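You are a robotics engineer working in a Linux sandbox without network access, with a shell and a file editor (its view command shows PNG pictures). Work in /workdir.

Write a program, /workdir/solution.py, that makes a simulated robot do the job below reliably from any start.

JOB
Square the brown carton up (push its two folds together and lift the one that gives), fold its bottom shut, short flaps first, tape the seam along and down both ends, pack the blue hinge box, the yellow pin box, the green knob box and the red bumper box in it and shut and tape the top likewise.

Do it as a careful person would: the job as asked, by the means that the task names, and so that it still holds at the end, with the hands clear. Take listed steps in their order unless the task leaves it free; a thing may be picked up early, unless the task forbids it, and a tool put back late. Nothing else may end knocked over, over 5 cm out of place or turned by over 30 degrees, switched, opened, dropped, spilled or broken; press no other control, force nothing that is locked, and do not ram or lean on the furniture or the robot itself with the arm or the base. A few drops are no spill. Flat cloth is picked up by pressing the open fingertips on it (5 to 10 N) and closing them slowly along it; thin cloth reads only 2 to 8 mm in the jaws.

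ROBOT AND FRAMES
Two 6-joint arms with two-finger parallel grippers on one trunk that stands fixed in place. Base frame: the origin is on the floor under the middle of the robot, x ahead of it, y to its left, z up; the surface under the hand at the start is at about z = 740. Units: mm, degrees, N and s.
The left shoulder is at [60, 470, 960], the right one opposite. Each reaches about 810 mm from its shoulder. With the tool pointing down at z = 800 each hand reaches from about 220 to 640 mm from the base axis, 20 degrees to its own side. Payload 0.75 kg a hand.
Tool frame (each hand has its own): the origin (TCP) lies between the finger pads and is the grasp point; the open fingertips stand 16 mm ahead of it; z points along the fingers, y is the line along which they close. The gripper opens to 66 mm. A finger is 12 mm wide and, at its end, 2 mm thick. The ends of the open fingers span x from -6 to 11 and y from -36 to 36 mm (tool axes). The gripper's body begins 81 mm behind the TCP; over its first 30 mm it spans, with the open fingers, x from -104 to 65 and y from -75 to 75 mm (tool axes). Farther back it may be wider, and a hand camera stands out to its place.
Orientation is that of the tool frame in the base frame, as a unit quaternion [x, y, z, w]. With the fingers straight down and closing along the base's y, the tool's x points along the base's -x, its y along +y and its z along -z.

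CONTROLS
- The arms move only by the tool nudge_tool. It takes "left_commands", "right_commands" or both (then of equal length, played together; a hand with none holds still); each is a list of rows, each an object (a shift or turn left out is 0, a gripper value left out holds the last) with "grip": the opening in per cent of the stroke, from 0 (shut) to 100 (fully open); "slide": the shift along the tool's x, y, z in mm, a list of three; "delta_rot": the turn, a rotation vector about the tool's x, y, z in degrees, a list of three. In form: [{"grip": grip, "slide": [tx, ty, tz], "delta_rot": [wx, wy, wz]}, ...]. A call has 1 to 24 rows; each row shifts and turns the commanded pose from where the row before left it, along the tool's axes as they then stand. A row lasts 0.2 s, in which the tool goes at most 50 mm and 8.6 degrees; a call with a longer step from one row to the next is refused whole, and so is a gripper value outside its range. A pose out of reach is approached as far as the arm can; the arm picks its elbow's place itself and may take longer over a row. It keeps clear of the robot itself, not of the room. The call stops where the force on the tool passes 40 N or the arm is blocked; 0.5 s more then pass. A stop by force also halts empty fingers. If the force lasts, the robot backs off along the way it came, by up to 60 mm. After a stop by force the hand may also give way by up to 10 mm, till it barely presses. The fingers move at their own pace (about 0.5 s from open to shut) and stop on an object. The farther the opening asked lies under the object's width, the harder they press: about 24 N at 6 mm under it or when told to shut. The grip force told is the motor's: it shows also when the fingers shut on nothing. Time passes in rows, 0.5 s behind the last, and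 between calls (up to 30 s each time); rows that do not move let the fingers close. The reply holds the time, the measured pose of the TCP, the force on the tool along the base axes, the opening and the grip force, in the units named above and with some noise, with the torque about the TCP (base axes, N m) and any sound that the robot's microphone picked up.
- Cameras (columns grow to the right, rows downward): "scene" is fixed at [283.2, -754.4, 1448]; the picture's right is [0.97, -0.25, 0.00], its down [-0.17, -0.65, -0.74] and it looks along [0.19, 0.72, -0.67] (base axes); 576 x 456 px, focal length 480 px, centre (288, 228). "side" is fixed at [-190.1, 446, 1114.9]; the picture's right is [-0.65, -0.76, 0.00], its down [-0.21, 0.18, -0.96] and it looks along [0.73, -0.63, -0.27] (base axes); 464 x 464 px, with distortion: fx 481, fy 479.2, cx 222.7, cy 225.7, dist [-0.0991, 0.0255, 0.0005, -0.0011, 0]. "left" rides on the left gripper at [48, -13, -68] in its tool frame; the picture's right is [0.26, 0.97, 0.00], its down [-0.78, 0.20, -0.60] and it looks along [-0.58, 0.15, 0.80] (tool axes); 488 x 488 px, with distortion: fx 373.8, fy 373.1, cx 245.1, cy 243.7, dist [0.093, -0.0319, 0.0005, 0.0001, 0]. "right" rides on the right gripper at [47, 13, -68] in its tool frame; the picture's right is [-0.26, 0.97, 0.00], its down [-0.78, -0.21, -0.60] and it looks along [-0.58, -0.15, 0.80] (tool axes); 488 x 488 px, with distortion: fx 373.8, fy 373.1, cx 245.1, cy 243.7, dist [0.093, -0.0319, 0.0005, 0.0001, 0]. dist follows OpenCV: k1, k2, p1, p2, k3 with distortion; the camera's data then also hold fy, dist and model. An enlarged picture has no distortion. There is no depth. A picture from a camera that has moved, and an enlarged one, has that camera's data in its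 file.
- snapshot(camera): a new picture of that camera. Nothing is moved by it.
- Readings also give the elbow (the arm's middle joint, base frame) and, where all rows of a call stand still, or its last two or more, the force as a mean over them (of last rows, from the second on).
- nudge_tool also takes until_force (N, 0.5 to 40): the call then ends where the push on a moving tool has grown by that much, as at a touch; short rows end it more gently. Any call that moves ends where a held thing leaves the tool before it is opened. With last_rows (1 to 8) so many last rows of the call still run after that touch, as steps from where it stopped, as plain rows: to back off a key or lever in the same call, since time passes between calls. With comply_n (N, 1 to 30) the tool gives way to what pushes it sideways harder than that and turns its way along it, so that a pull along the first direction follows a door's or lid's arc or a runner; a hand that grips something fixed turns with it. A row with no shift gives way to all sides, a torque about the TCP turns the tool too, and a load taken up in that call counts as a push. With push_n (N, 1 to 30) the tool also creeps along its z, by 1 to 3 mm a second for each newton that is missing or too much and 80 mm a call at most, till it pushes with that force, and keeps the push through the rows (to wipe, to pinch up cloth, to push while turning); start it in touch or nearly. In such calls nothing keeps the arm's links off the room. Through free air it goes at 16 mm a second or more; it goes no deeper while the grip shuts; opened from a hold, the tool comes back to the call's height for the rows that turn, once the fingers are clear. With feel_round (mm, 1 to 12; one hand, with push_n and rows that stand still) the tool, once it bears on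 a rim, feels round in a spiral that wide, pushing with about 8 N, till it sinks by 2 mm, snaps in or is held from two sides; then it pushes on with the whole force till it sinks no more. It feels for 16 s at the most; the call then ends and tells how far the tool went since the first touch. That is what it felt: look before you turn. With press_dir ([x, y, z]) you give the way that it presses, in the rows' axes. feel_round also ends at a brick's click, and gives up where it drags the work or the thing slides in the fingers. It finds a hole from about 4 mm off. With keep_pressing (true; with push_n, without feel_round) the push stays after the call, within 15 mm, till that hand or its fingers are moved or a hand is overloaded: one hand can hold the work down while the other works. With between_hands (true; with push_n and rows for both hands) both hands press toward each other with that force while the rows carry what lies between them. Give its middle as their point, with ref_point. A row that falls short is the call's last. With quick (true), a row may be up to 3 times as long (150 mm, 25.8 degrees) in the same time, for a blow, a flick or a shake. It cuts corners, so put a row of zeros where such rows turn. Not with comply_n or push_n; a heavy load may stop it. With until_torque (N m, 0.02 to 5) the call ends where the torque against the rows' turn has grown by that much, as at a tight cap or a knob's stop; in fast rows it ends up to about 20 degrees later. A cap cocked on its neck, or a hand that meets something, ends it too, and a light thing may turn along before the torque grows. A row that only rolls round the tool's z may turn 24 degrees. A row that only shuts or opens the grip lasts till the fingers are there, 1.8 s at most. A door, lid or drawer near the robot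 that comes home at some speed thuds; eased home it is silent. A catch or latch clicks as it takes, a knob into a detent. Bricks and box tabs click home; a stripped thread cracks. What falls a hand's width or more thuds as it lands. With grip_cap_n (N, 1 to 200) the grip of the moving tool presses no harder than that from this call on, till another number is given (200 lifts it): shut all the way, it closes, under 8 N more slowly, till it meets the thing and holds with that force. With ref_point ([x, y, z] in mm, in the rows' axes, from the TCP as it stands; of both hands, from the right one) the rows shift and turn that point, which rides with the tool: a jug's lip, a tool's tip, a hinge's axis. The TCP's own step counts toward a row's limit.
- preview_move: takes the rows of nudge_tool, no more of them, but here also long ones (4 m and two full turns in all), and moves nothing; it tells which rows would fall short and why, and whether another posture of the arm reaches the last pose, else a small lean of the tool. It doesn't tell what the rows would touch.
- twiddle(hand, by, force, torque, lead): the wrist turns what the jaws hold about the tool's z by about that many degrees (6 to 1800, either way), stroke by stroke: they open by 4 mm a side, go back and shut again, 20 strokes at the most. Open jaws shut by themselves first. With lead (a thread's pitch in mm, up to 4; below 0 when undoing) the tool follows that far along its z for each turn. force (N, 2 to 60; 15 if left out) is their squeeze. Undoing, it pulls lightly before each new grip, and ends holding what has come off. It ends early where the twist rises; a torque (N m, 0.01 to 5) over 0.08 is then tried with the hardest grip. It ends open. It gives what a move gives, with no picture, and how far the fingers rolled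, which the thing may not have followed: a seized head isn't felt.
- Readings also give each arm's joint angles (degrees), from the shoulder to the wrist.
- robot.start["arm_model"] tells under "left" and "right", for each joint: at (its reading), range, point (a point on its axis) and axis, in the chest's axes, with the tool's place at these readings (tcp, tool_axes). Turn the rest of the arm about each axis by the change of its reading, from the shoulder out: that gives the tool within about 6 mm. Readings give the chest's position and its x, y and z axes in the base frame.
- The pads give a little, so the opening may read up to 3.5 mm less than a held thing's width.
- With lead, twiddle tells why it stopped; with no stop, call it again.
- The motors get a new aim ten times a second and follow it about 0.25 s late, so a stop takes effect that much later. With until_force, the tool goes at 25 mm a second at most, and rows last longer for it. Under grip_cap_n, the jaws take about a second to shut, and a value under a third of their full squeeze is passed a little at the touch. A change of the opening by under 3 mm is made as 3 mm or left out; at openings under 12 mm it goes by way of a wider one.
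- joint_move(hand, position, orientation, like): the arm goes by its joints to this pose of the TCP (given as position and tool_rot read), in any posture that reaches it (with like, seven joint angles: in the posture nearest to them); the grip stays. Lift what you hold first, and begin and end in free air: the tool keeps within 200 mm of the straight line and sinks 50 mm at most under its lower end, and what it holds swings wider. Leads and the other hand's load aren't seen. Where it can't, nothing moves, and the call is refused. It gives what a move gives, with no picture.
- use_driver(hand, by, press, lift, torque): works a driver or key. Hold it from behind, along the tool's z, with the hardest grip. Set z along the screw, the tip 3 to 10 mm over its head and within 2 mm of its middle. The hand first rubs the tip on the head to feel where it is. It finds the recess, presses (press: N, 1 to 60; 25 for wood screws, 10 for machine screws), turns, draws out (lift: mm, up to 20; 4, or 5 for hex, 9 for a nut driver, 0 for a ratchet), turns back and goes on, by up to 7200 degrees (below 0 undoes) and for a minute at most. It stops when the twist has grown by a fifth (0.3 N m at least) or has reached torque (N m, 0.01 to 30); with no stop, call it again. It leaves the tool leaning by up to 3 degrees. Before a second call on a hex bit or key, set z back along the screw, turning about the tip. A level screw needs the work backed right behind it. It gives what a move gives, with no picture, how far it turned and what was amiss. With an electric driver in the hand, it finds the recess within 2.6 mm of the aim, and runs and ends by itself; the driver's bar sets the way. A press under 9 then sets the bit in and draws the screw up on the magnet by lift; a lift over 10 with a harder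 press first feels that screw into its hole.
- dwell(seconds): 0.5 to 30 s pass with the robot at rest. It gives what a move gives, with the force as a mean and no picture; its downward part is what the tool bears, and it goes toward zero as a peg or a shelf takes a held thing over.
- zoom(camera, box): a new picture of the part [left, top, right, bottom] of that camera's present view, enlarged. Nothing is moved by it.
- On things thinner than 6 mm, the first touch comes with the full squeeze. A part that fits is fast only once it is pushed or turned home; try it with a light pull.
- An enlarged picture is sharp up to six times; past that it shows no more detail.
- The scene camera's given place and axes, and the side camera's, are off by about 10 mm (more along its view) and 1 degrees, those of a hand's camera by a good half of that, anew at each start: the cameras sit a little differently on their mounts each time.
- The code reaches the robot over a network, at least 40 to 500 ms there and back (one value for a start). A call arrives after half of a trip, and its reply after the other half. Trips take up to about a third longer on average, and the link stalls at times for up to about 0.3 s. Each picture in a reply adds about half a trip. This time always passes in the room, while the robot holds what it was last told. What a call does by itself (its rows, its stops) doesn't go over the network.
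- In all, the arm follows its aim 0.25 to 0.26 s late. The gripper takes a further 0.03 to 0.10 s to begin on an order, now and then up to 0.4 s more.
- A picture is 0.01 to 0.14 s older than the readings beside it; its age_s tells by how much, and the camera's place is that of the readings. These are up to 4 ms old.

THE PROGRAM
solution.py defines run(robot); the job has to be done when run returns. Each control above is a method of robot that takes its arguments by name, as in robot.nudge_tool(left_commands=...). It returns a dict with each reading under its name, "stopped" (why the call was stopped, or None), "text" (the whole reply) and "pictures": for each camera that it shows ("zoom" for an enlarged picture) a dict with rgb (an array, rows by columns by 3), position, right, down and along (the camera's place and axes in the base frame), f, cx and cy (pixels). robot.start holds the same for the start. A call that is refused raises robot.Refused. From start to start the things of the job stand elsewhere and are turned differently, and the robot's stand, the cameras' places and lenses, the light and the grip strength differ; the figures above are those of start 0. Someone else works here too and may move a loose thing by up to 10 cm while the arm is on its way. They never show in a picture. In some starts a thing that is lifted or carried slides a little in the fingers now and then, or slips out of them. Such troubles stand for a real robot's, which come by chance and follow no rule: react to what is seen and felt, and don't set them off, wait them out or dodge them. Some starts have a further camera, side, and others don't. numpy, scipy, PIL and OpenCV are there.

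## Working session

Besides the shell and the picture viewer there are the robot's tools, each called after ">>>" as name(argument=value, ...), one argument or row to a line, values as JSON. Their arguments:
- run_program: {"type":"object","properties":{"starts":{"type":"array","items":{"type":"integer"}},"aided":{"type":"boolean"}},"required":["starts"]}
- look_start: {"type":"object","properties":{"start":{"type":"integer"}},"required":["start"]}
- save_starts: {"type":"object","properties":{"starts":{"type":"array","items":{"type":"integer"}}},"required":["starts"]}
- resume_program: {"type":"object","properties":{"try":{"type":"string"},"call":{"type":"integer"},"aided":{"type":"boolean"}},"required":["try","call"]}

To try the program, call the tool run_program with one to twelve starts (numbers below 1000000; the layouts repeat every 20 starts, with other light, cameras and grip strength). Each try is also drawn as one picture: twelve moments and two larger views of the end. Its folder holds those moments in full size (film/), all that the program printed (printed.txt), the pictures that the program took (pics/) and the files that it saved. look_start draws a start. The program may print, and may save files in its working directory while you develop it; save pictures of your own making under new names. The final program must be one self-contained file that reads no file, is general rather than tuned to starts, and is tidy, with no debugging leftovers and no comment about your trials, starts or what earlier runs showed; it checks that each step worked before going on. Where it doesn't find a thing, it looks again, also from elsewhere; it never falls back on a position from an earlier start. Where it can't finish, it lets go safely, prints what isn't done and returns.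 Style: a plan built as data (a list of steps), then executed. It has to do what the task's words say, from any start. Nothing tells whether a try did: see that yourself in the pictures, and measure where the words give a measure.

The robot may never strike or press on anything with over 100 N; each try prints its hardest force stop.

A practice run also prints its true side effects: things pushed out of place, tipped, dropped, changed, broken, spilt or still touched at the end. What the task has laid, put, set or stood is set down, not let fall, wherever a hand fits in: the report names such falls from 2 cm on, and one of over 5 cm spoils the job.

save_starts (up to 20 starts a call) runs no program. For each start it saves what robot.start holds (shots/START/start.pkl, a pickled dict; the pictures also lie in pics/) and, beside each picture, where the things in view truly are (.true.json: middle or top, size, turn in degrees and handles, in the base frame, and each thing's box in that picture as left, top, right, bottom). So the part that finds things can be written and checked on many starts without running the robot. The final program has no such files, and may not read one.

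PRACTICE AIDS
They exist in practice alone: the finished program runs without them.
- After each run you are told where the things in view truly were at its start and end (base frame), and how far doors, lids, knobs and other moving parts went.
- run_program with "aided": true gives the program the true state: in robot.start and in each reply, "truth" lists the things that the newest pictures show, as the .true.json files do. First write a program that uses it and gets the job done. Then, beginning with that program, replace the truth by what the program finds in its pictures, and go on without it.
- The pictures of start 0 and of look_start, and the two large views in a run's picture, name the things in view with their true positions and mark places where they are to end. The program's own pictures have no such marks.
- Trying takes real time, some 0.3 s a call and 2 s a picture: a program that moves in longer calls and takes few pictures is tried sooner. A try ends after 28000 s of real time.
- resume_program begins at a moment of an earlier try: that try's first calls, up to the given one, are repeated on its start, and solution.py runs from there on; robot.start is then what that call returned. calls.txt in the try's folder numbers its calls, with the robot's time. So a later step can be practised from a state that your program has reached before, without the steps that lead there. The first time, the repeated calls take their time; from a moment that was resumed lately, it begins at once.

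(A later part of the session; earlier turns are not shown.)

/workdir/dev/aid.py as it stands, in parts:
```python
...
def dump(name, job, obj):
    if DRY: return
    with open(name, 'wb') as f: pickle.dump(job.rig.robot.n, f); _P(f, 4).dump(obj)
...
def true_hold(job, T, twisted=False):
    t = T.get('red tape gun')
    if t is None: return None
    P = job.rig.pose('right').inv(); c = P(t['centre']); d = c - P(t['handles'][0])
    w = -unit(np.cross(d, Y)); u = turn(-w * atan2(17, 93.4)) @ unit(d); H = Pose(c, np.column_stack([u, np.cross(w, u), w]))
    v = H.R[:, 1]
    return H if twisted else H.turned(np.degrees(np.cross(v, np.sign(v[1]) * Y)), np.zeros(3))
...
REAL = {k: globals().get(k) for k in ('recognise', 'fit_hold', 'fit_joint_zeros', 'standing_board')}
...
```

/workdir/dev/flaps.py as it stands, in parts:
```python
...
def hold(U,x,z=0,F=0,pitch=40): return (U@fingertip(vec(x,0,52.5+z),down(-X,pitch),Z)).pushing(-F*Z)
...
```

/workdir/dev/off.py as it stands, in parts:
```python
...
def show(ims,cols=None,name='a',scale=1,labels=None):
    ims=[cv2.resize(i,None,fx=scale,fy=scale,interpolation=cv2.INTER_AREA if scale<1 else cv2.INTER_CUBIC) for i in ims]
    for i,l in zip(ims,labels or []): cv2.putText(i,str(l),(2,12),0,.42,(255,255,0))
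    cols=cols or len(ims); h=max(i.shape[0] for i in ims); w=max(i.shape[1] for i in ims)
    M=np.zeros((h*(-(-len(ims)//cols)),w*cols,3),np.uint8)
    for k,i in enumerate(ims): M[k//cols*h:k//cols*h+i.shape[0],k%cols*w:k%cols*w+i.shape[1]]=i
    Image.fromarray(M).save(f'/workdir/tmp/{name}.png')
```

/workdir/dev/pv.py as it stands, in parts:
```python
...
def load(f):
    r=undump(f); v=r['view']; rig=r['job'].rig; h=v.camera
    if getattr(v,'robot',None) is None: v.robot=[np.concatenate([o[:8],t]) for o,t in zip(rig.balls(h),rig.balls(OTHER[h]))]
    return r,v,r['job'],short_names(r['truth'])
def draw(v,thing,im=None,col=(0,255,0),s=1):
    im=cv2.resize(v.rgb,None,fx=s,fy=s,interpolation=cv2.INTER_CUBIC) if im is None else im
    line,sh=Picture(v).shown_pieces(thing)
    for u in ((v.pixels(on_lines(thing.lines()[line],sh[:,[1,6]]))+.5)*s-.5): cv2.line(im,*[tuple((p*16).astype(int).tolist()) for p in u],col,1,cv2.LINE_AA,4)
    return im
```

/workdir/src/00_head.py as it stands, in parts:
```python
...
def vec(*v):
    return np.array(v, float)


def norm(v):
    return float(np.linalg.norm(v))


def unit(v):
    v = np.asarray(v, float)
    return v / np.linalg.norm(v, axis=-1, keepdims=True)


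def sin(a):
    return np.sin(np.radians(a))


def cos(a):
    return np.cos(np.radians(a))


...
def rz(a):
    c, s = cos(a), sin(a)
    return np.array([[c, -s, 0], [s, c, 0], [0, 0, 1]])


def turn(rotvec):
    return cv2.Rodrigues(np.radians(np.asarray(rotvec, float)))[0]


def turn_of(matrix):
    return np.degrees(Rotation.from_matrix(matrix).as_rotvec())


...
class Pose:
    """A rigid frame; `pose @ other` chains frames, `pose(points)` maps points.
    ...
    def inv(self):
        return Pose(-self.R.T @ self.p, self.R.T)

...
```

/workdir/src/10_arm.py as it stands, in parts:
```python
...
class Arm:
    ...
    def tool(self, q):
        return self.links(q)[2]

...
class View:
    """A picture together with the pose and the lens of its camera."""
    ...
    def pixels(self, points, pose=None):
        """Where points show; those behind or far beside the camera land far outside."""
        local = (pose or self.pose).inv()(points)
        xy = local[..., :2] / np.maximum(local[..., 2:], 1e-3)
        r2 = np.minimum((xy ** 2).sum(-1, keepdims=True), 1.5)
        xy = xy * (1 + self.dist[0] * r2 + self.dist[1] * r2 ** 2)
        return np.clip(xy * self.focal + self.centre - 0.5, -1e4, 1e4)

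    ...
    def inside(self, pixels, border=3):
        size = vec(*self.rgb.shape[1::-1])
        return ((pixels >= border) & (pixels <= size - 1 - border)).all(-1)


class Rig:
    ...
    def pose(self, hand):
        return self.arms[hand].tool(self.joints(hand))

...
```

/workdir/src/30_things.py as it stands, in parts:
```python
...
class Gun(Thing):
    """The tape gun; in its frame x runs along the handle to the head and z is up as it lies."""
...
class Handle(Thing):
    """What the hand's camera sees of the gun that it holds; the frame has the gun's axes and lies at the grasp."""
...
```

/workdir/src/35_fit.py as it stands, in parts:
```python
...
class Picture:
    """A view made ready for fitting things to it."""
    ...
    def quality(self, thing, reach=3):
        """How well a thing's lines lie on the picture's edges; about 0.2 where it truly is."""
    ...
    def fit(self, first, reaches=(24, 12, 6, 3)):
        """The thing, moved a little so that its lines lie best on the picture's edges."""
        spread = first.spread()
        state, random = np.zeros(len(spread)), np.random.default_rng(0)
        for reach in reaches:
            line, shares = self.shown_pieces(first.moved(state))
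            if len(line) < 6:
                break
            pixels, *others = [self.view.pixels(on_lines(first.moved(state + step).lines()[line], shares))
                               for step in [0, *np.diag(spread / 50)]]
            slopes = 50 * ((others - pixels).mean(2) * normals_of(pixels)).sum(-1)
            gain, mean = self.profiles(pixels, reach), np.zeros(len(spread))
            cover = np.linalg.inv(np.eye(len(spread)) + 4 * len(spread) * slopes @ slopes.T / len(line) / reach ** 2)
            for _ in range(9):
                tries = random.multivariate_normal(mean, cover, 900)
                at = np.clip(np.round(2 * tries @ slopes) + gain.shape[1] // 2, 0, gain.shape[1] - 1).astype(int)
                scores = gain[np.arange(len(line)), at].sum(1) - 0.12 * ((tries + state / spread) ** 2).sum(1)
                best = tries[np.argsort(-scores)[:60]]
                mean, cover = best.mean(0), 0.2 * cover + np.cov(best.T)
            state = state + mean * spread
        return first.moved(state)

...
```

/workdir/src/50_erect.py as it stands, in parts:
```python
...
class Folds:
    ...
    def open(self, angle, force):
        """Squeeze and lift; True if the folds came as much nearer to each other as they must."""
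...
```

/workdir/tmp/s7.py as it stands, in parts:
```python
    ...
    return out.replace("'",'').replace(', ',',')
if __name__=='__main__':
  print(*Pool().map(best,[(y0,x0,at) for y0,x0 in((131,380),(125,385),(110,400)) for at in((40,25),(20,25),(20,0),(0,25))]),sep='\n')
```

```bash
cd /workdir; for s in 0 1 2 3; do echo "start $s"; grep "calibrated" runs/088_start$s/notes.txt; grep "hold\[" runs/088_start$s/notes.txt | sed -E 's/^(#[0-9]+) hold(\[[^]]*\]) phi([0-9]+) (tw[-0-9]+) roller(\[[^]]*\]).*roller(\[[^]]*\]) lean.*/\1 \2 \3 \4 \5 \6/' | cut -c1-70 | head -14; done
```

```text
start 0
   calibrated {'left': 1858,'right': 2596} [-0.8 -0.   0.3  2.8  0.9  1.6] [-1.5 -0.1 -0.2  4.3  1.8 -2.3]
#209 [-42,-15,2] 44 tw-1 [-438,61,-156] [-435,57,-159]
#212 [-42,-15,2] 46 tw-1 [-350,148,-168] [-350,146,-170]
#215 [-42,-15,2] 46 tw-0 [-211,3,-65] [-211,0,-66]
#220 [-42,-15,2] 46 tw-12 [-141,8,-39] [-140,5,-41]
#226 [-45,-15,1] 49 tw-1 [-118,11,25] [-118,12,24]
#231 [-45,-15,2] 49 tw-1 [-115,2,13] [-115,1,13]
#233 [-45,-15,1] 49 tw-1 [-49,1,13] [-49,1,13]
#241 [-45,-15,2] 49 tw-1 [24,-1,12] [23,0,13]
#243 [-45,-15,2] 49 tw-1 [107,-2,12] [105,-1,12]
#248 [-46,-15,2] 49 tw-1 [152,-2,-5] [150,2,-2]
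#250 [-46,-15,2] 49 tw9 [135,0,-15] [136,12,-15]
#252 [-46,-15,2] 49 tw10 [135,1,-43] [135,13,-42]
#261 [-56,-15,0] 47 tw-0 [-174,-2,39] [-174,2,37]
#587 [-39,-15,2] 44 tw-0 [-413,62,-73] [-412,58,-75]
start 1
   calibrated {'left': 2786,'right': 2872} [-1.2  0.  -0.3  2.3 -2.1  0.9] [-1.4 -0.2 -0.2  2.7  0.3 -1.7]
#233 [-40,-15,2] 44 tw-0 [-459,55,-155] [-455,55,-158]
#236 [-40,-15,3] 46 tw-0 [-278,127,-166] [-278,132,-168]
#239 [-40,-15,2] 46 tw0 [-207,-2,-59] [-206,-6,-59]
#246 [-40,-15,2] 46 tw-8 [-140,-2,-38] [-139,-2,-38]
#252 [-43,-15,3] 46 tw-0 [-115,0,26] [-114,-1,27]
#260 [-43,-15,3] 46 tw-0 [-110,0,11] [-111,-1,12]
#262 [-43,-15,3] 46 tw-0 [-47,2,11] [-48,0,12]
#270 [-43,-15,3] 46 tw-0 [30,-1,11] [30,-3,12]
#272 [-43,-15,3] 46 tw-0 [111,0,11] [111,0,12]
#277 [-43,-15,3] 46 tw0 [159,-2,-6] [158,-3,-2]
#279 [-43,-15,3] 46 tw7 [135,-4,-10] [136,-2,-8]
#281 [-43,-15,3] 46 tw7 [134,-3,-41] [135,-2,-38]
#283 [-43,-15,3] 46 tw7 [135,-3,-44] [134,-1,-41]
#292 [-44,-15,2] 46 tw1 [-169,2,47] [-170,-2,47]
start 2
   calibrated {'left': 2356,'right': 2324} [-1.3 -0.2  0.2  3.2 -1.  -2.3] [ 0.5  0.2  0.3 -2.1 -1.  -0.4]
#224 [-42,-15,0] 48 tw1 [-480,132,-146] [-479,128,-159]
#227 [-42,-15,1] 44 tw-3 [-284,187,-174] [-288,186,-174]
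#230 [-42,-15,1] 44 tw-2 [-215,-4,-67] [-215,-5,-65]
#238 [-42,-15,1] 44 tw-10 [-141,0,-37] [-138,1,-35]
#244 [-45,-15,1] 43 tw-3 [-127,-2,30] [-125,3,30]
#249 [-45,-15,1] 43 tw-3 [-125,0,11] [-122,3,13]
#251 [-44,-15,1] 43 tw-3 [-59,4,12] [-56,8,13]
#260 [-45,-15,1] 43 tw-3 [15,-3,12] [18,-1,13]
#262 [-45,-15,1] 43 tw-3 [97,-2,13] [98,1,12]
#267 [-45,-15,1] 43 tw-3 [150,-3,-1] [151,2,-2]
#269 [-46,-15,2] 44 tw6 [132,-2,-7] [135,9,-9]
#271 [-46,-15,2] 44 tw6 [132,-5,-41] [135,5,-44]
#280 [-46,-15,-2] 41 tw-1 [-178,-5,50] [-178,-6,51]
#587 [-43,-15,0] 48 tw1 [-463,118,-61] [-459,115,-76]
start 3
   calibrated {'left': 2472,'right': 1902} [-0.5 -0.3  0.3  0.5 -2.3 -2.4] [-1.1 -0.  -0.1  2.1  0.2 -3.4]
#228 [-41,-15,-3] 48 tw0 [-477,61,-145] [-473,58,-159]
#231 [-41,-15,-3] 46 tw-1 [-343,128,-165] [-345,131,-166]
#234 [-48,-15,-2] 43 tw-1 [-220,-1,-72] [-219,4,-69]
#241 [-48,-15,-2] 43 tw-9 [-139,14,-33] [-138,8,-35]
#247 [-52,-15,-2] 42 tw-2 [-121,-9,28] [-120,4,31]
#255 [-50,-15,-3] 43 tw-1 [-115,8,10] [-112,15,13]
#257 [-51,-15,-3] 42 tw-2 [-52,2,10] [-51,12,13]
#265 [-52,-15,-2] 41 tw-2 [23,-3,8] [25,13,13]
#267 [-52,-15,-3] 41 tw-2 [103,3,9] [106,17,13]
```

```bash
cd /workdir; cat dev/pv.py dev/pics.py; ls runs/088_start3/*hold.pk
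```

```text
exec(open('/workdir/dev/off.py').read())
def draw_solids(v,solids,im=None,col=(0,255,0),s=2,hide=None):
    im=cv2.resize(v.rgb,None,fx=s,fy=s,interpolation=cv2.INTER_CUBIC) if im is None else im
    P=[]
    for pose,half in solids:
        for ax in range(3):
            for a,b in product((-1,1),repeat=2):
                e=np.roll([0,a,b],ax)*half; d=np.eye(3)[ax]*half[ax]
                P.append(pose(np.linspace(e-d,e+d,2+int(half[ax]/2.5))))
    P=np.vstack(P); P=P[~behind(v.pose.p,P,solids if hide is None else hide)]
    for u in (v.pixels(P)+.5)*s-.5:
        if 0<=u[0]<im.shape[1]-1 and 0<=u[1]<im.shape[0]-1: im[int(round(u[1])),int(round(u[0]))]=col
    return im
def load(f):
    r=undump(f); v=r['view']; rig=r['job'].rig; h=v.camera
    if getattr(v,'robot',None) is None: v.robot=[np.concatenate([o[:8],t]) for o,t in zip(rig.balls(h),rig.balls(OTHER[h]))]
    return r,v,r['job'],short_names(r['truth'])
def draw(v,thing,im=None,col=(0,255,0),s=1):
    im=cv2.resize(v.rgb,None,fx=s,fy=s,interpolation=cv2.INTER_CUBIC) if im is None else im
    line,sh=Picture(v).shown_pieces(thing)
    for u in ((v.pixels(on_lines(thing.lines()[line],sh[:,[1,6]]))+.5)*s-.5): cv2.line(im,*[tuple((p*16).astype(int).tolist()) for p in u],col,1,cv2.LINE_AA,4)
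    return im
exec(open('/workdir/dev/pv.py').read())
ims=[];L=[]
for f in sys.argv[2:]:
  for g in sorted(glob.glob(f'/workdir/runs/{sys.argv[1]}*/see_{f}*.pk')):
    r,v,job,T=load(g); ims.append(v.rgb.copy()); L.append(g.split('see_')[1][:-3]+' '+str(r.get('text','')))
show(ims,cols=min(4,len(ims)),labels=L,scale=float(os.environ.get('S',1)))
runs/088_start3/see_228_hold.pk
runs/088_start3/see_231_hold.pk
runs/088_start3/see_234_hold.pk
runs/088_start3/see_241_hold.pk
runs/088_start3/see_247_hold.pk
runs/088_start3/see_255_hold.pk
runs/088_start3/see_257_hold.pk
runs/088_start3/see_265_hold.pk
runs/088_start3/see_267_hold.pk
```

```bash
cd /workdir; cat > tmp/h.py <<'E'
exec(open('/workdir/dev/pv.py').read())
ims=[];L=[]
for f in sys.argv[1:]:
    r,v,job,T=load(glob.glob(f'/workdir/runs/{f}_hold.pk')[0]); H=true_hold(job,T,True)
    G=REAL['fit_hold'](job,v); tool=Pose(R=Gun.GRASP.R)
    a=Handle(tool@G@Pose(Gun.GRASP.p)); b=Handle(tool@H@Pose(Gun.GRASP.p)); P=Picture(v)
    print(f,'fit',a.pose.p,turn_of(a.pose.R),round(P.quality(a),3),'true',b.pose.p,turn_of(b.pose.R),round(P.quality(b),3), 'mount',job.rig.arms['right'].mount.p,turn_of(job.rig.arms['right'].mount.R))
    im=draw(v,a,s=2); ims.append(im); L.append(f)
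show(ims,cols=2,labels=L,scale=0.8)
E
python3 tmp/h.py 088_start3/see_265 088_start0/see_241
```

```text
088_start3/see_265 fit [10.4  0.1  1.7] [-2.   4.4  1.6] 0.2 true [ 6.1 -0.1  1.2] [-0.  -0.3  0.6] 0.109 mount [-4.7 -1.9 -1.7] [-0.3  0.1  0.3]
088_start0/see_241 fit [ 3.5 -0.9 -1.3] [-0.3 -3.9  0.7] 0.207 true [ 5.   7.9 -5.8] [ 0.  -5.  -0.1] -0.012 mount [-1.  -1.4 -6.6] [-0.1 -0.1  0.1]
```

View /workdir/tmp/a.png

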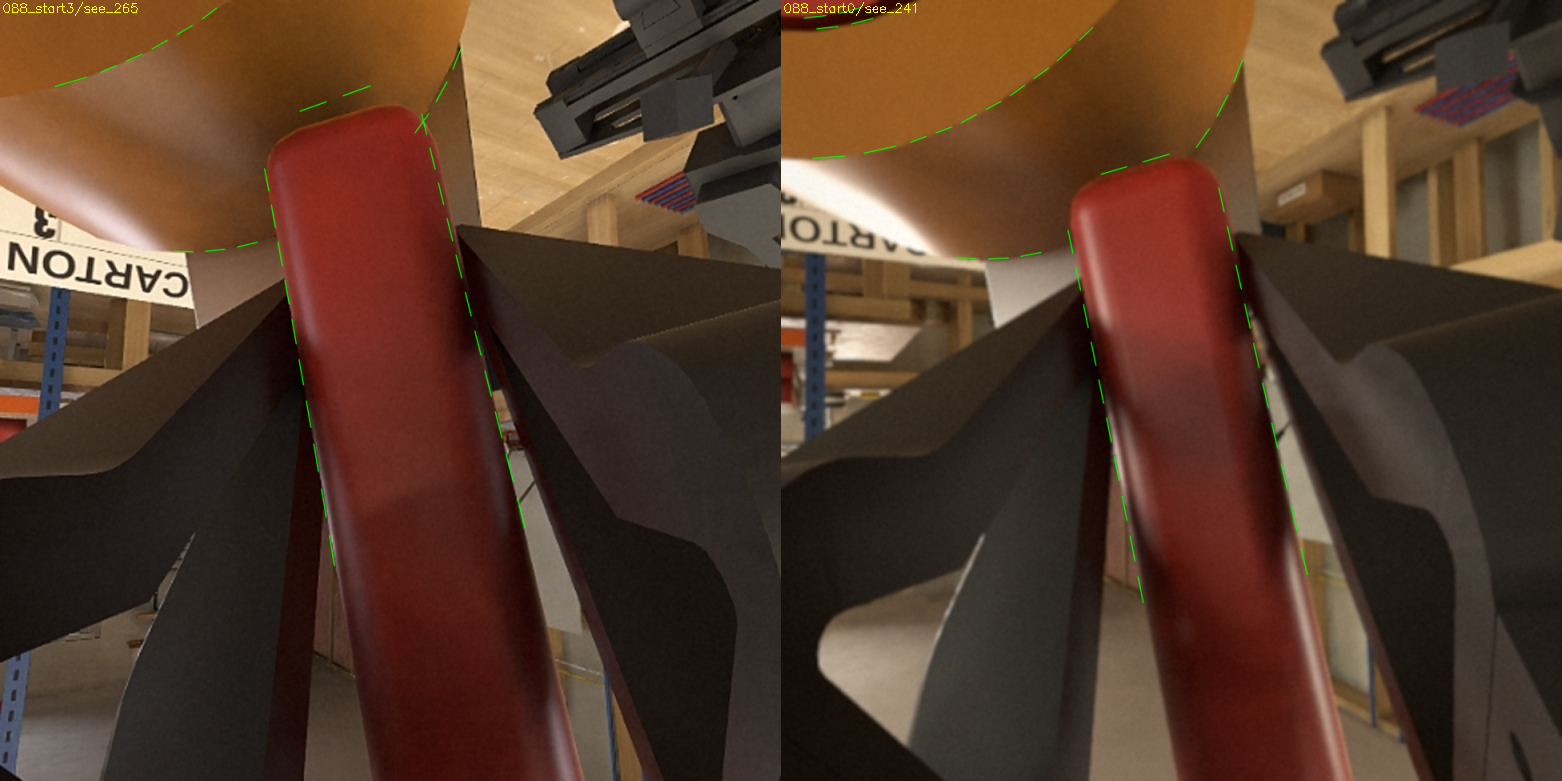

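```bash
cd /workdir; cat dev/off.py | head -30; ls runs/*/see_*hold.pk | cut -d/ -f2 | uniq -c; cat > tmp/h2.py <<'E'
exec(open('/workdir/dev/pv.py').read())
ims=[];L=[]
for f in sys.argv[1:]:
    r,v,job,T=load(glob.glob(f'/workdir/runs/{f}_hold.pk')[0]); P=Picture(v)
    c=P.colours; g=np.sqrt(sum(cv2.Sobel(c[...,k],-1,a,1-a,ksize=3)**2 for k in range(3) for a in (0,1)))/8
    ims+= [v.rgb.copy(), cv2.cvtColor(np.clip(g*2500,0,255).astype(np.uint8),cv2.COLOR_GRAY2RGB)]; L+=[f,'']
show(ims,cols=4,labels=L,scale=0.8)
E
python3 tmp/h2.py 088_start3/see_228 088_start1/see_246 088_start2/see_269 088_start2/see_224
```

```text
import glob,sys,os
for f in sorted(glob.glob('/workdir/src/*.py'))+['/workdir/dev/aid.py']: exec(compile(open(f).read(),f,'exec'))
RESUME=None; LAST=99; PICTURES=True; TRUTH=('things','carton','gun','box','hold')
from PIL import Image
def ortho(v,z,x0,x1,y0,y1,res=1.0,grid=50,F=None):
    xs=np.arange(x1,x0,-res); ys=np.arange(y1,y0,-res)
    P=np.stack([*np.meshgrid(xs,ys,indexing='ij'),np.full((len(xs),len(ys)),z)],-1)
    u=v.pixels(P if F is None else F(P)).astype(np.float32); im=cv2.remap(v.rgb,u[...,0],u[...,1],cv2.INTER_CUBIC)
    if grid:
        for x in range(-(-x0//grid)*grid,x1,grid):
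            r=int((x1-x)/res); im[min(r,len(xs)-1),::3]=(0,255,255); cv2.putText(im,str(x),(0,r),0,.35,(255,255,255))
        for y in range(-(-y0//grid)*grid,y1,grid):
            c=int((y1-y)/res); im[::3,min(c,len(ys)-1)]=(0,255,255); cv2.putText(im,str(y),(c,10),0,.35,(255,255,255))
    return im
def show(ims,cols=None,name='a',scale=1,labels=None):
    ims=[cv2.resize(i,None,fx=scale,fy=scale,interpolation=cv2.INTER_AREA if scale<1 else cv2.INTER_CUBIC) for i in ims]
    for i,l in zip(ims,labels or []): cv2.putText(i,str(l),(2,12),0,.42,(255,255,0))
    cols=cols or len(ims); h=max(i.shape[0] for i in ims); w=max(i.shape[1] for i in ims)
    M=np.zeros((h*(-(-len(ims)//cols)),w*cols,3),np.uint8)
    for k,i in enumerate(ims): M[k//cols*h:k//cols*h+i.shape[0],k%cols*w:k%cols*w+i.shape[1]]=i
    Image.fromarray(M).save(f'/workdir/tmp/{name}.png')
      3 079_start5
      4 080_start5
      1 081_start5
      9 082_start5
     10 083_start5
     13 086_start5
     26 088_start0
     14 088_start1
     27 088_start2
      9 088_start3
```

View /workdir/tmp/a.png

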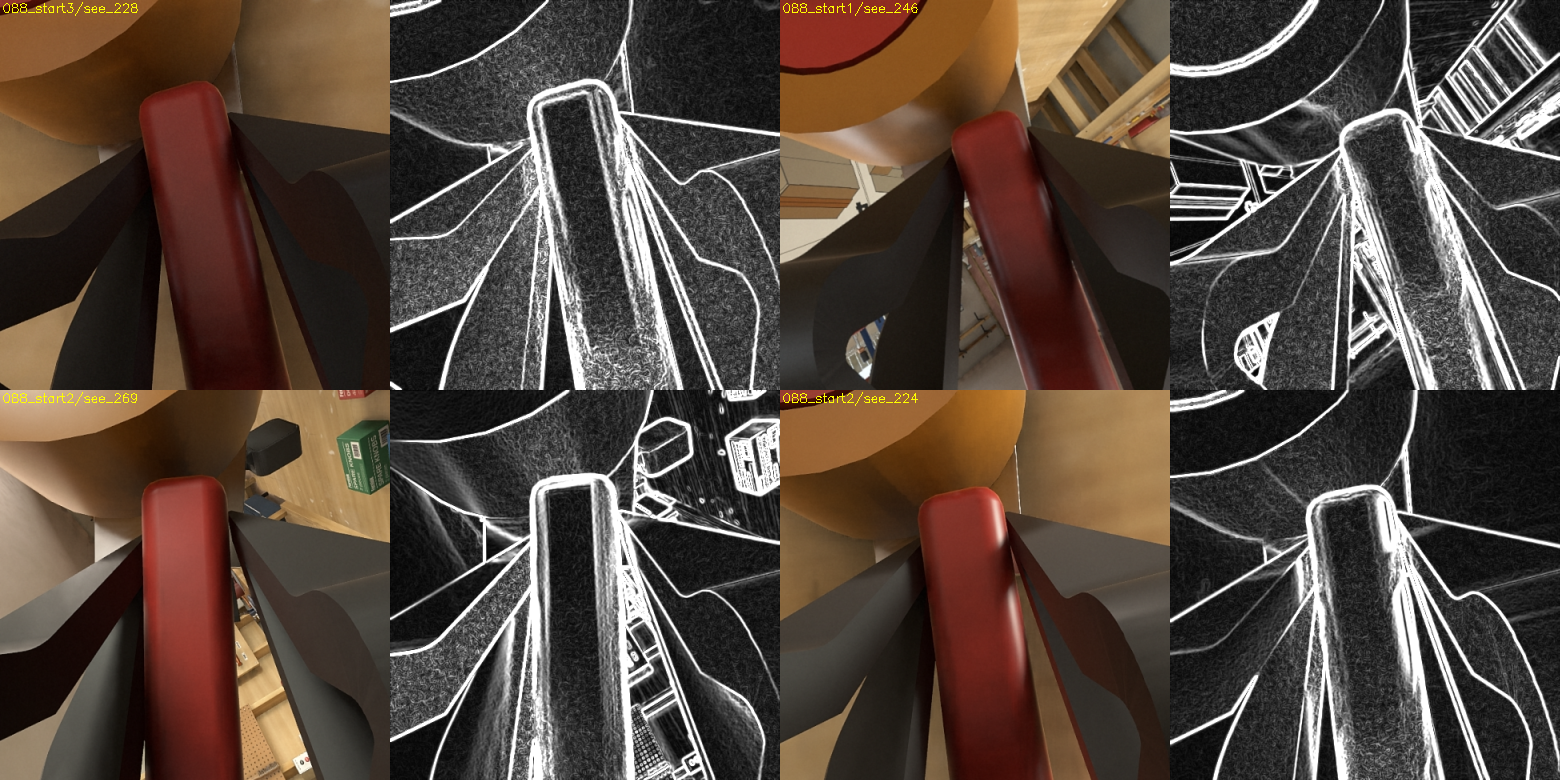

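```bash
cd /workdir; cat > tmp/hj.py <<'E'
exec(open('/workdir/dev/pv.py').read())
tool=Pose(R=Gun.GRASP.R)
def outline(m,eye):
    front,mid,hv,top,r,cu,cv_,R1,zt,zb,Rh=m   # gun frame
    pts=[];tan=[]
    hi=hv-r; z=top-r; f=front-r
    for u in np.linspace(-105,f,16): pts.append((u,mid-hi,z)); tan.append(X)
    for a in (30,60): pts.append((f,mid-hi,z)); tan.append(rz(a)@X)
    for v in np.linspace(-hi,hi,4): pts.append((f,mid+v,z)); tan.append(Y)
    for a in (120,150): pts.append((f,mid+hi,z)); tan.append(rz(a)@X)
    for u in np.linspace(f,-105,16): pts.append((u,mid+hi,z)); tan.append(-X)
    pts=np.array(pts);tan=np.array(tan); n=unit(np.cross(pts-eye,tan)); n*=-1
    ray=unit(pts-eye); sb=r/np.linalg.norm(np.cross(pts-eye,tan),axis=1,keepdims=True)
    pts=pts+r*(n*np.sqrt(1-sb**2)-ray*sb); kind=[0]*16+[1]*8+[2]*16
    P=[pts];T_=[tan]
    for k,(R,zz,angs) in enumerate([(R1,zt,np.arange(140,245,4)),(R1,zb,np.r_[np.arange(150,186,4),np.arange(214,240,4)]),(Rh,22,np.arange(150,240,6))]):
        P.append(np.c_[cu+R*cos(angs),cv_+R*sin(angs),zz+0*angs]); T_.append(np.c_[-sin(angs),cos(angs),0*angs]); kind+=[3+k]*len(angs)
    return np.vstack(P),np.vstack(T_),np.array(kind)
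def gunpose(six): return Pose(six[:3],turn(six[3:]))@Pose(-Gun.GRASP.p)
def proj(v,six,m):
    G=gunpose(six); p,t,k=outline(m,G.inv()(v.pose.p)); a=v.pixels(G(p)); b=v.pixels(G(p+0.1*t)); return a,unit(b-a),k
def edges_at(P,a,t,reach):
    n=t[:,::-1]*(1,-1); off=np.arange(-reach-1,reach+1.01,0.25)
    px=a[:,None,None]+off[:,None,None]*n[:,None,None]+np.arange(-3,4,1.5)[:,None]*t[:,None,None]
    c=cv2.remap(P.colours,np.float32(px).reshape(len(a),-1,2),None,cv2.INTER_CUBIC,borderMode=cv2.BORDER_REPLICATE).reshape(len(a),len(off),-1,3).mean(2)
    g=np.linalg.norm(c[:,8:]-c[:,:-8],axis=-1); i=g.argmax(1)
    good=(i>0)&(i<g.shape[1]-1)&(g.max(1)>0.08)&P.view.inside(a,4)
    return a+off[4:-4][i,None]*n,n,good
m0=vec(-21.5,-14.8,10.7,13.5,4,37.5,11.3,53.6,20,-26,37)
def refine(P,six,m,reaches=(24,12,6,3,3),prior=None):
    v=P.view; prior=six if prior is None else prior
    for reach in reaches:
        a,t,k=proj(v,six,m); e,n,good=edges_at(P,a,t,reach)
        six=least_squares(lambda s:np.r_[((proj(v,s,m)[0]-e)*n).sum(1)[good]/max(.5,reach/6),(s-prior)/(8,3,5,4,5,6)],six,loss='cauchy').x
    return six,e,n,good
if __name__=='__main__':
  D=[]
  for f in sorted(glob.glob('/workdir/runs/08[368]*/see_*hold.pk')):
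    r,v,job,T=load(f); H=true_hold(job,T,True)
    if H is None: continue
    G=REAL['fit_hold'](job,v)
    if G is None: continue
    a=tool@G@Pose(Gun.GRASP.p); b=tool@H@Pose(Gun.GRASP.p); P=Picture(v)
    D.append([f.split('/')[-2][-6:]+f[-11:-8],P,np.r_[a.p,turn_of(a.R)],np.r_[b.p,turn_of(b.R)]])
  pickle.dump([(n,P.view.rgb,P.view.focal,P.view.centre,P.view.dist,P.view.pose.p,P.view.pose.R,a,b) for n,P,a,b in D],open('/workdir/tmp/holds.pk','wb'))
  print(len(D))
E
time python3 tmp/hj.py
cat > tmp/hj2.py <<'E'
__name__='x'
exec(open('/workdir/tmp/hj.py').read())
def loadD():
    D=[]
    for n,rgb,fo,ce,di,p,R,a,b in pickle.load(open('/workdir/tmp/holds.pk','rb')):
        v=View.__new__(View); v.rgb=rgb; v.focal=fo; v.centre=ce; v.dist=di; v.pose=Pose(p,R); v.robot=(np.zeros((0,3)),np.zeros(0)); D.append([n,Picture(v),a,b])
    return D
E
cat > tmp/hj3.py <<'E'
exec(open('/workdir/tmp/hj2.py').read())
D=loadD()[::2]; m=m0.copy(); S=[refine(P,a,m)[0] for n,P,a,b in D]
for it in range(5):
    A=np.zeros((len(m),len(m))); g=np.zeros(len(m)); res=[]
    for i,(name,P,a,b) in enumerate(D):
        s,e,n,good=refine(P,S[i],m,(6,3) if it<3 else (3,),a); S[i]=s
        f=lambda s,m:np.r_[((proj(P.view,s,m)[0]-e)*n).sum(1)[good]/.5,(s[4]-b[4])/.6,(s[5]-b[5])/1.5,s[1]/1.5,s[3]/4]
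        r=f(s,m); w=1/np.sqrt(1+r**2); w[-4:]=1; res.append(np.median(np.abs(r[:-4]))/2)
        Js=np.column_stack([(f(s+.01*d,m)-r)/.01*w for d in np.eye(6)]); Jm=np.column_stack([(f(s,m+.01*d)-r)/.01*w for d in np.eye(len(m))])
        Q=np.eye(len(r))-Js@np.linalg.solve(Js.T@Js+np.eye(6)*1e-3,Js.T); A+=Jm.T@Q@Jm; g+=Jm.T@Q@(r*w)
    sp=vec(1,.05,.5,1,1,.05,1,1,.05,1,1)
    m=m-np.linalg.solve(A+np.diag(sp**-2),g+(m-m0)/sp**2); print(np.round(m,2).tolist(),np.median(res).round(2))
for i,(name,P,a,b) in enumerate(D):
    s,e,n,good=refine(P,S[i],m,(3,3),a); r=((proj(P.view,s,m)[0]-e)*n).sum(1)
    print(name,s,'d pivot old %.1f new %.1f'%(a[4]-b[4],s[4]-b[4]),'twist %.1f'%(s[5]-b[5]),(good&(abs(r)<1)).sum())
E
time python3 tmp/hj3.py
```

```text
99
[-26.3, -14.9, 9.36, 16.59, 3.35, 37.51, 12.72, 56.03, 20.33, -30.05, 39.84] 0.4
[-27.14, -14.96, 7.68, 20.9, 2.63, 37.51, 12.5, 54.86, 20.1, -32.72, 40.56] 0.38
[-27.07, -14.98, 6.44, 24.5, 2.13, 37.51, 12.22, 53.49, 20.07, -34.17, 39.96] 0.41
[-24.12, -14.93, 6.24, 22.59, 2.02, 37.5, 10.88, 52.37, 20.04, -33.97, 39.51] 0.22
[-23.06, -14.94, 6.47, 22.01, 2.13, 37.5, 11.06, 52.63, 20.06, -33.99, 39.42] 0.31
start5241 [ 2.6 -2.7  0.8 -3.2 -2.5 11.8] d pivot old -0.6 new -1.2 twist 2.5 22
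start5252 [ 1.2 -2.8  3.1  1.3 -5.3  2.7] d pivot old 0.6 new -2.8 twist 2.3 23
start5262 [ 1.1 -2.5  4.3  2.2 -5.   1.3] d pivot old 0.6 new -2.5 twist 0.6 12
start5269 [ 1.3 -5.5  7.  -3.8  1.2  1.9] d pivot old 0.6 new 3.7 twist 0.8 12
start5273 [ 4.5 -4.5  1.6 11.7 -4.1 -6.3] d pivot old 1.3 new 1.4 twist 2.7 19
start5616 [-1.5 -3.1  0.4  0.1  1.2  2.7] d pivot old 1.1 new 0.8 twist 2.4 17
start5622 [-9.7 -0.4  5.7  3.3 -6.9 -1.7] d pivot old 0.4 new -6.6 twist -2.3 15
start5634 [ 3.4 -3.4 -1.5 -1.5 -3.4  2.8] d pivot old 0.1 new -2.5 twist 1.7 20
start5641 [-2.8 -5.5  7.5 -1.   0.1  1.8] d pivot old 0.3 new 1.3 twist 1.4 9
start5651 [ 10.3  -1.  -22.3  -0.1  -2.3  -0.2] d pivot old 0.5 new -0.8 twist -1.1 14
start5658 [ 4.9 -2.5 -4.5  1.2 -2.  -3.9] d pivot old 0.5 new 1.0 twist 3.4 21
start5668 [-3.2 -2.   3.   1.8  3.5  2.3] d pivot old 0.2 new 4.6 twist 2.9 8
start0212 [ 3.3 -5.8 -3.8 -1.5 -4.4  3.4] d pivot old 1.3 new -1.8 twist 3.7 17
start0220 [ 3.5 -4.2 -2.4 -2.8 -1.  10.2] d pivot old 1.3 new 2.6 twist 0.3 11
start0231 [ 2.4 -3.5 -2.9  1.2 -3.7  0.7] d pivot old 0.6 new 1.0 twist 1.0 13
start0241 [ 2.   3.7  2.3 -3.8 -5.2 -1.7] d pivot old 1.1 new -0.2 twist -1.6 17
start0248 [ 1.6 -4.9  2.9 -0.6 -3.5  0.6] d pivot old 1.2 new 1.4 twist 0.4 12
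start0252 [ -7.   -2.6  12.2   9.4 -14.   -9.7] d pivot old 2.3 new -5.5 twist 1.0 21
start0587 [-3.4 -3.9 -0.8  0.4 -0.8  1.2] d pivot old 0.8 new -1.2 twist 1.7 18
start0593 [-3.4 -5.  -0.2 -2.3 -1.4 -0. ] d pivot old 0.6 new -0.9 twist 0.7 19
start0608 [-3.5 -6.3  4.6 -2.9  1.9 -0.5] d pivot old 0.5 new 2.6 twist -0.9 15
start0615 [ 4.1 -3.9  0.3 -0.1  9.6  4.8] d pivot old 0.8 new 10.2 twist 4.3 12
start0625 [ -4.7   1.1 -11.    1.6   2.3  -8.1] d pivot old 0.9 new 2.7 twist -8.5 9
start0632 [ 1.5 -5.1  1.3  3.9 -0.5 -5.5] d pivot old 2.1 new 2.2 twist 3.9 14
start0642 [ 2.5 -4.6  3.6 -0.3  0.4 -0.9] d pivot old 1.5 new -0.8 twist 1.1 13
start1236 [ 0.3 -3.8 -3.6 -1.2 -2.9  1.7] d pivot old 0.7 new -1.2 twist 1.6 24
start1246 [ 0.5 -4.  -1.8  1.6 -0.3  9.9] d pivot old 1.0 new 1.3 twist 2.8 19
start1260 [-0.6 -4.2  1.7  0.7  2.4  2.3] d pivot old 0.7 new 4.1 twist 3.1 13
start1270 [-0.9  6.2 -2.   1.3 -0.1 -4.1] d pivot old 0.2 new 1.0 twist -3.4 18
start1277 [ 6.7 -3.3 -5.   1.3  5.9  4.7] d pivot old -0.1 new 6.7 twist 4.8 21
start1281 [ 3.2 -3.4 -3.5  0.7 -3.2 -4.8] d pivot old 0.3 new -1.6 twist 2.7 25
start1292 [ 4.8 -3.9 -3.7 -1.2 -4.4  0. ] d pivot old 0.6 new -2.8 twist 2.2 21
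start2227 [-2.8 -2.3  2.7 -0.6 -2.1  2.6] d pivot old 0.5 new -2.8 twist 1.4 16
start2238 [ 8.3 -4.8 -3.4 -3.7  0.7 13.4] d pivot old 0.6 new -0.5 twist 4.6 12
start2249 [-2.2 -2.7  3.5 -0.7  1.9  2.8] d pivot old 0.7 new 0.4 twist 0.6 16
start2260 [-1.6  0.4  4.6 -3.   6.4  0.5] d pivot old 0.2 new 4.4 twist -2.1 14
start2267 [-0.2 -3.3  2.4 -2.2 -0.4  3.6] d pivot old 1.2 new -1.7 twist 1.3 19
start2271 [ 3.5 -1.1 -1.5  3.4  1.9 -6.4] d pivot old 1.8 new 2.6 twist -0.0 14
start2587 [ 0.8 -5.1  0.  -5.4 -3.   5.6] d pivot old -3.9 new -3.5 twist 5.0 9
start2593 [ 2.1 -0.6 -1.  -2.  -0.2  2.1] d pivot old 0.4 new -0.9 twist 0.7 12
start2605 [ 2.8 -1.9  1.8 -2.1  1.1  4.8] d pivot old 0.8 new 0.9 twist 2.3 15
start2612 [-9.3 -2.4 24.3  4.6 -3.1  2.4] d pivot old 0.8 new -3.4 twist -0.1 16
start2622 [ 6.1 -1.8  0.3 -0.8  8.2  3. ] d pivot old 1.5 new 8.5 twist 0.7 14
start2629 [ 4.3 -0.7 -4.3  1.9 -2.2 -3.9] d pivot old -1.0 new -1.4 twist 1.3 13
start2633 [ -4.3   0.6   0.8   4.7 -12.2  -5.7] d pivot old 1.3 new -11.5 twist -0.7 15
start3228 [-4.4 -5.8  8.5 -5.2 -2.2 -0. ] d pivot old -2.7 new -2.1 twist -1.4 23
start3234 [ 1.3 -4.  -1.5 -0.7  3.2 -1.3] d pivot old 2.2 new 3.8 twist -1.2 8
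start3247 [ 8.3 -2.8  8.2  2.3  3.3  1.3] d pivot old 4.2 new 4.1 twist 0.4 11
start3257 [ 2.4  0.3  7.4 -0.4  2.  -0.1] d pivot old 3.6 new 2.7 twist -1.0 15
start3267 [  9.3   1.8   5.7 -14.3  -0.2   0.3] d pivot old 4.0 new 0.0 twist -0.1 15
real	1m11.207s
user	1m10.473s
sys	0m0.719s

real	0m30.320s
user	0m30.294s
sys	0m0.264s
```

```bash
cd /workdir; sed -i 's/; n\*=-1//' tmp/hj.py; sed -i "s/^    print(name,s,'d pivot.*/    print(name[5:],'%.1f %.1f'%(a[4]-b[4],s[4]-b[4]),(good\&(abs(r)<1)).sum(),end=' | ')/" tmp/hj3.py; cat >> tmp/hj3.py <<'E'
ims=[]
for i in (13,26,40,45,47,49):
    name,P,a,b=D[i]; s,e,n,good=refine(P,S[i],m,(3,3),a); im=cv2.resize(P.view.rgb,None,fx=1.5,fy=1.5,interpolation=cv2.INTER_CUBIC)
    p=proj(P.view,s,m)[0]; r=((p-e)*n).sum(1)
    for u,ok in zip((p+.5)*1.5-.5,good&(abs(r)<1)): cv2.circle(im,tuple((u*16).astype(int).tolist()),20,(0,255,0) if ok else (0,120,255),-1,cv2.LINE_AA,4)
    ims.append(im)
show(ims,cols=3,scale=0.72)
E
time python3 tmp/hj3.py
```

```text
[-21.57, -14.78, 10.71, 13.67, 4.5, 37.5, 11.52, 53.98, 20.17, -27.08, 38.02] 0.49
[-21.67, -14.79, 10.68, 14.1, 5.02, 37.5, 11.65, 54.06, 20.26, -27.44, 38.39] 0.43
[-21.81, -14.79, 10.58, 14.6, 5.33, 37.5, 11.73, 54.0, 20.26, -27.5, 38.56] 0.42
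[-21.96, -14.8, 10.47, 15.05, 5.45, 37.5, 11.79, 53.93, 20.24, -27.42, 38.65] 0.4
[-22.14, -14.8, 10.38, 15.47, 5.57, 37.5, 11.87, 53.88, 20.22, -27.44, 38.73] 0.41
5241 -0.6 1.0 33 | 5252 0.6 0.4 44 | 5262 0.6 0.4 38 | 5269 0.6 0.5 41 | 5273 1.3 0.5 46 | 5616 1.1 0.8 53 | 5622 0.4 -0.2 48 | 5634 0.1 -0.1 43 | 5641 0.3 0.1 43 | 5651 0.5 2.0 34 | 5658 0.5 0.9 47 | 5668 0.2 2.3 27 | 0212 1.3 1.1 48 | 0220 1.3 -0.8 46 | 0231 0.6 -0.0 44 | 0241 1.1 0.4 42 | 0248 1.2 0.3 45 | 0252 2.3 1.0 47 | 0587 0.8 0.5 49 | 0593 0.6 0.0 43 | 0608 0.5 0.0 49 | 0615 0.8 0.3 52 | 0625 0.9 0.3 47 | 0632 2.1 -0.1 37 | 0642 1.5 -0.5 39 | 1236 0.7 0.4 61 | 1246 1.0 0.2 53 | 1260 0.7 2.7 41 | 1270 0.2 1.7 47 | 1277 -0.1 -0.5 63 | 1281 0.3 -0.3 61 | 1292 0.6 0.1 56 | 2227 0.5 0.5 43 | 2238 0.6 -1.3 45 | 2249 0.7 0.5 40 | 2260 0.2 3.4 29 | 2267 1.2 0.8 43 | 2271 1.8 0.0 41 | 2587 -3.9 1.4 42 | 2593 0.4 0.5 44 | 2605 0.8 0.5 36 | 2612 0.8 -1.4 39 | 2622 1.5 -0.8 34 | 2629 -1.0 0.1 39 | 2633 1.3 0.2 36 | 3228 -2.7 1.1 38 | 3234 2.2 -1.0 33 | 3247 4.2 -0.2 37 | 3257 3.6 -0.3 32 | 3267 4.0 -0.9 31 | 
real	0m23.853s
user	0m23.690s
sys	0m0.448s
```

View /workdir/tmp/a.png

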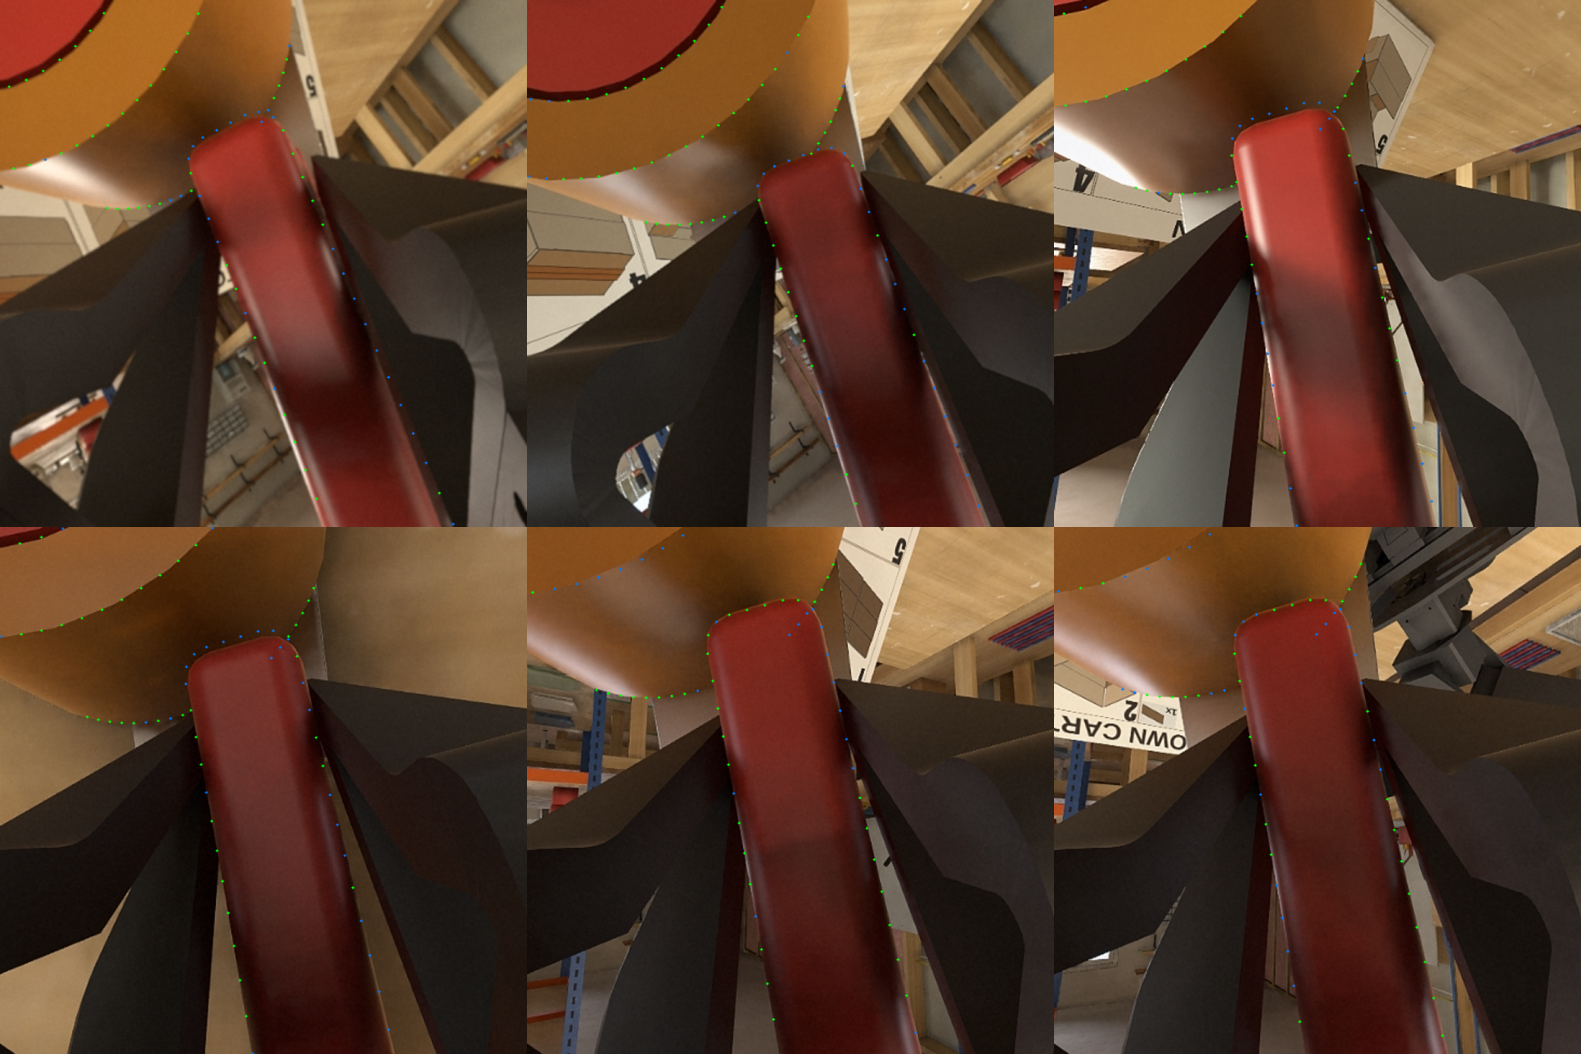

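```bash
cd /workdir; python3 - <<'E'
import re
s=open('tmp/hj.py').read()
a=s.index("def refine"); b=s.index("if __name__")
s=s[:a]+'''def rob(r,k):
    c=np.where(np.isin(k,(1,3)),3.,.8); return np.sign(r)*c*np.sqrt(np.log1p((r/c)**2))
def refine(P,six,m,reaches=(24,12,6,3,3),prior=None):
    v=P.view; prior=six if prior is None else prior
    for reach in reaches:
        a,t,k=proj(v,six,m); e,n,good=edges_at(P,a,t,reach); e2,_,g2=edges_at(P,a,t,max(reach,10)); cr=np.isin(k,(1,3))
        e[cr]=e2[cr]; good[cr]=g2[cr]
        six=least_squares(lambda s:np.r_[2*rob(((proj(v,s,m)[0]-e)*n).sum(1)/max(1,reach/3),k)[good],(s-prior)/(8,3,5,4,5,6)],six).x
    return six,e,n,good
'''+s[b:]
open('tmp/hj.py','w').write(s)
s=open('tmp/hj3.py').read()
s=s.replace("r=f(s,m); w=1/np.sqrt(1+r**2); w[-4:]=1;","k=proj(P.view,s,m)[2][good]; r=f(s,m); w=np.r_[1/np.sqrt(1+(r[:-4]/2/np.where(np.isin(k,(1,3)),3,.8))**2),1,1,1,1];").replace("range(5)","range(9)").replace("it<3","it<7")
s=s.replace("sp=vec(1,.05,.5,1,1,.05,1,1,.05,1,1)","sp=vec(2,.05,.3,2,2,.05,1,1,.05,2,1)")
open('tmp/hj3.py','w').write(s)
E
time python3 tmp/hj3.py
```

```text
[-21.37, -14.79, 10.94, 14.42, 5.77, 37.5, 11.64, 53.34, 20.04, -26.07, 36.62] 0.73
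[-21.67, -14.79, 11.14, 14.43, 6.7, 37.5, 12.18, 53.89, 20.09, -26.52, 36.98] 0.51
[-21.67, -14.79, 11.13, 14.37, 7.02, 37.5, 12.42, 54.03, 20.14, -26.7, 37.17] 0.49
[-21.26, -14.79, 11.04, 13.93, 7.0, 37.5, 12.39, 53.89, 20.14, -26.98, 37.33] 0.49
[-20.64, -14.79, 10.89, 13.52, 6.81, 37.5, 12.13, 53.5, 20.11, -27.27, 37.46] 0.48
[-20.18, -14.79, 10.81, 13.03, 6.65, 37.5, 11.93, 53.26, 20.09, -27.52, 37.63] 0.5
[-19.9, -14.79, 10.72, 12.89, 6.51, 37.5, 11.73, 53.0, 20.05, -27.47, 37.72] 0.45
[-19.76, -14.79, 10.66, 12.84, 6.4, 37.5, 11.64, 52.87, 20.03, -27.39, 37.72] 0.46
[-19.67, -14.79, 10.65, 12.76, 6.37, 37.5, 11.57, 52.8, 20.02, -27.32, 37.74] 0.45
5241 -0.6 3.6 37 | 5252 0.6 -0.6 42 | 5262 0.6 -0.6 44 | 5269 0.6 -0.6 41 | 5273 1.3 0.2 45 | 5616 1.1 1.1 53 | 5622 0.4 -1.1 44 | 5634 0.1 -1.1 41 | 5641 0.3 -0.7 40 | 5651 0.5 -0.7 43 | 5658 0.5 0.7 50 | 5668 0.2 2.8 30 | 0212 1.3 -0.3 45 | 0220 1.3 -0.6 42 | 0231 0.6 -0.1 51 | 0241 1.1 -0.1 41 | 0248 1.2 0.5 49 | 0252 2.3 1.1 48 | 0587 0.8 -0.6 48 | 0593 0.6 0.2 54 | 0608 0.5 0.1 48 | 0615 0.8 0.5 47 | 0625 0.9 -0.7 46 | 0632 2.1 0.4 48 | 0642 1.5 -0.2 48 | 1236 0.7 0.3 63 | 1246 1.0 1.9 53 | 1260 0.7 1.7 57 | 1270 0.2 2.0 54 | 1277 -0.1 -0.5 65 | 1281 0.3 -0.4 69 | 1292 0.6 -0.4 57 | 2227 0.5 -1.1 45 | 2238 0.6 -1.1 51 | 2249 0.7 -0.4 48 | 2260 0.2 3.5 37 | 2267 1.2 -0.4 40 | 2271 1.8 0.3 48 | 2587 -3.9 -0.2 44 | 2593 0.4 -0.3 53 | 2605 0.8 -0.1 49 | 2612 0.8 -0.1 44 | 2622 1.5 0.6 48 | 2629 -1.0 0.3 45 | 2633 1.3 0.1 43 | 3228 -2.7 0.0 45 | 3234 2.2 -1.1 43 | 3247 4.2 -0.1 43 | 3257 3.6 -0.4 43 | 3267 4.0 -0.9 43 | 
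real	0m59.124s
user	0m59.039s
sys	0m0.436s
```

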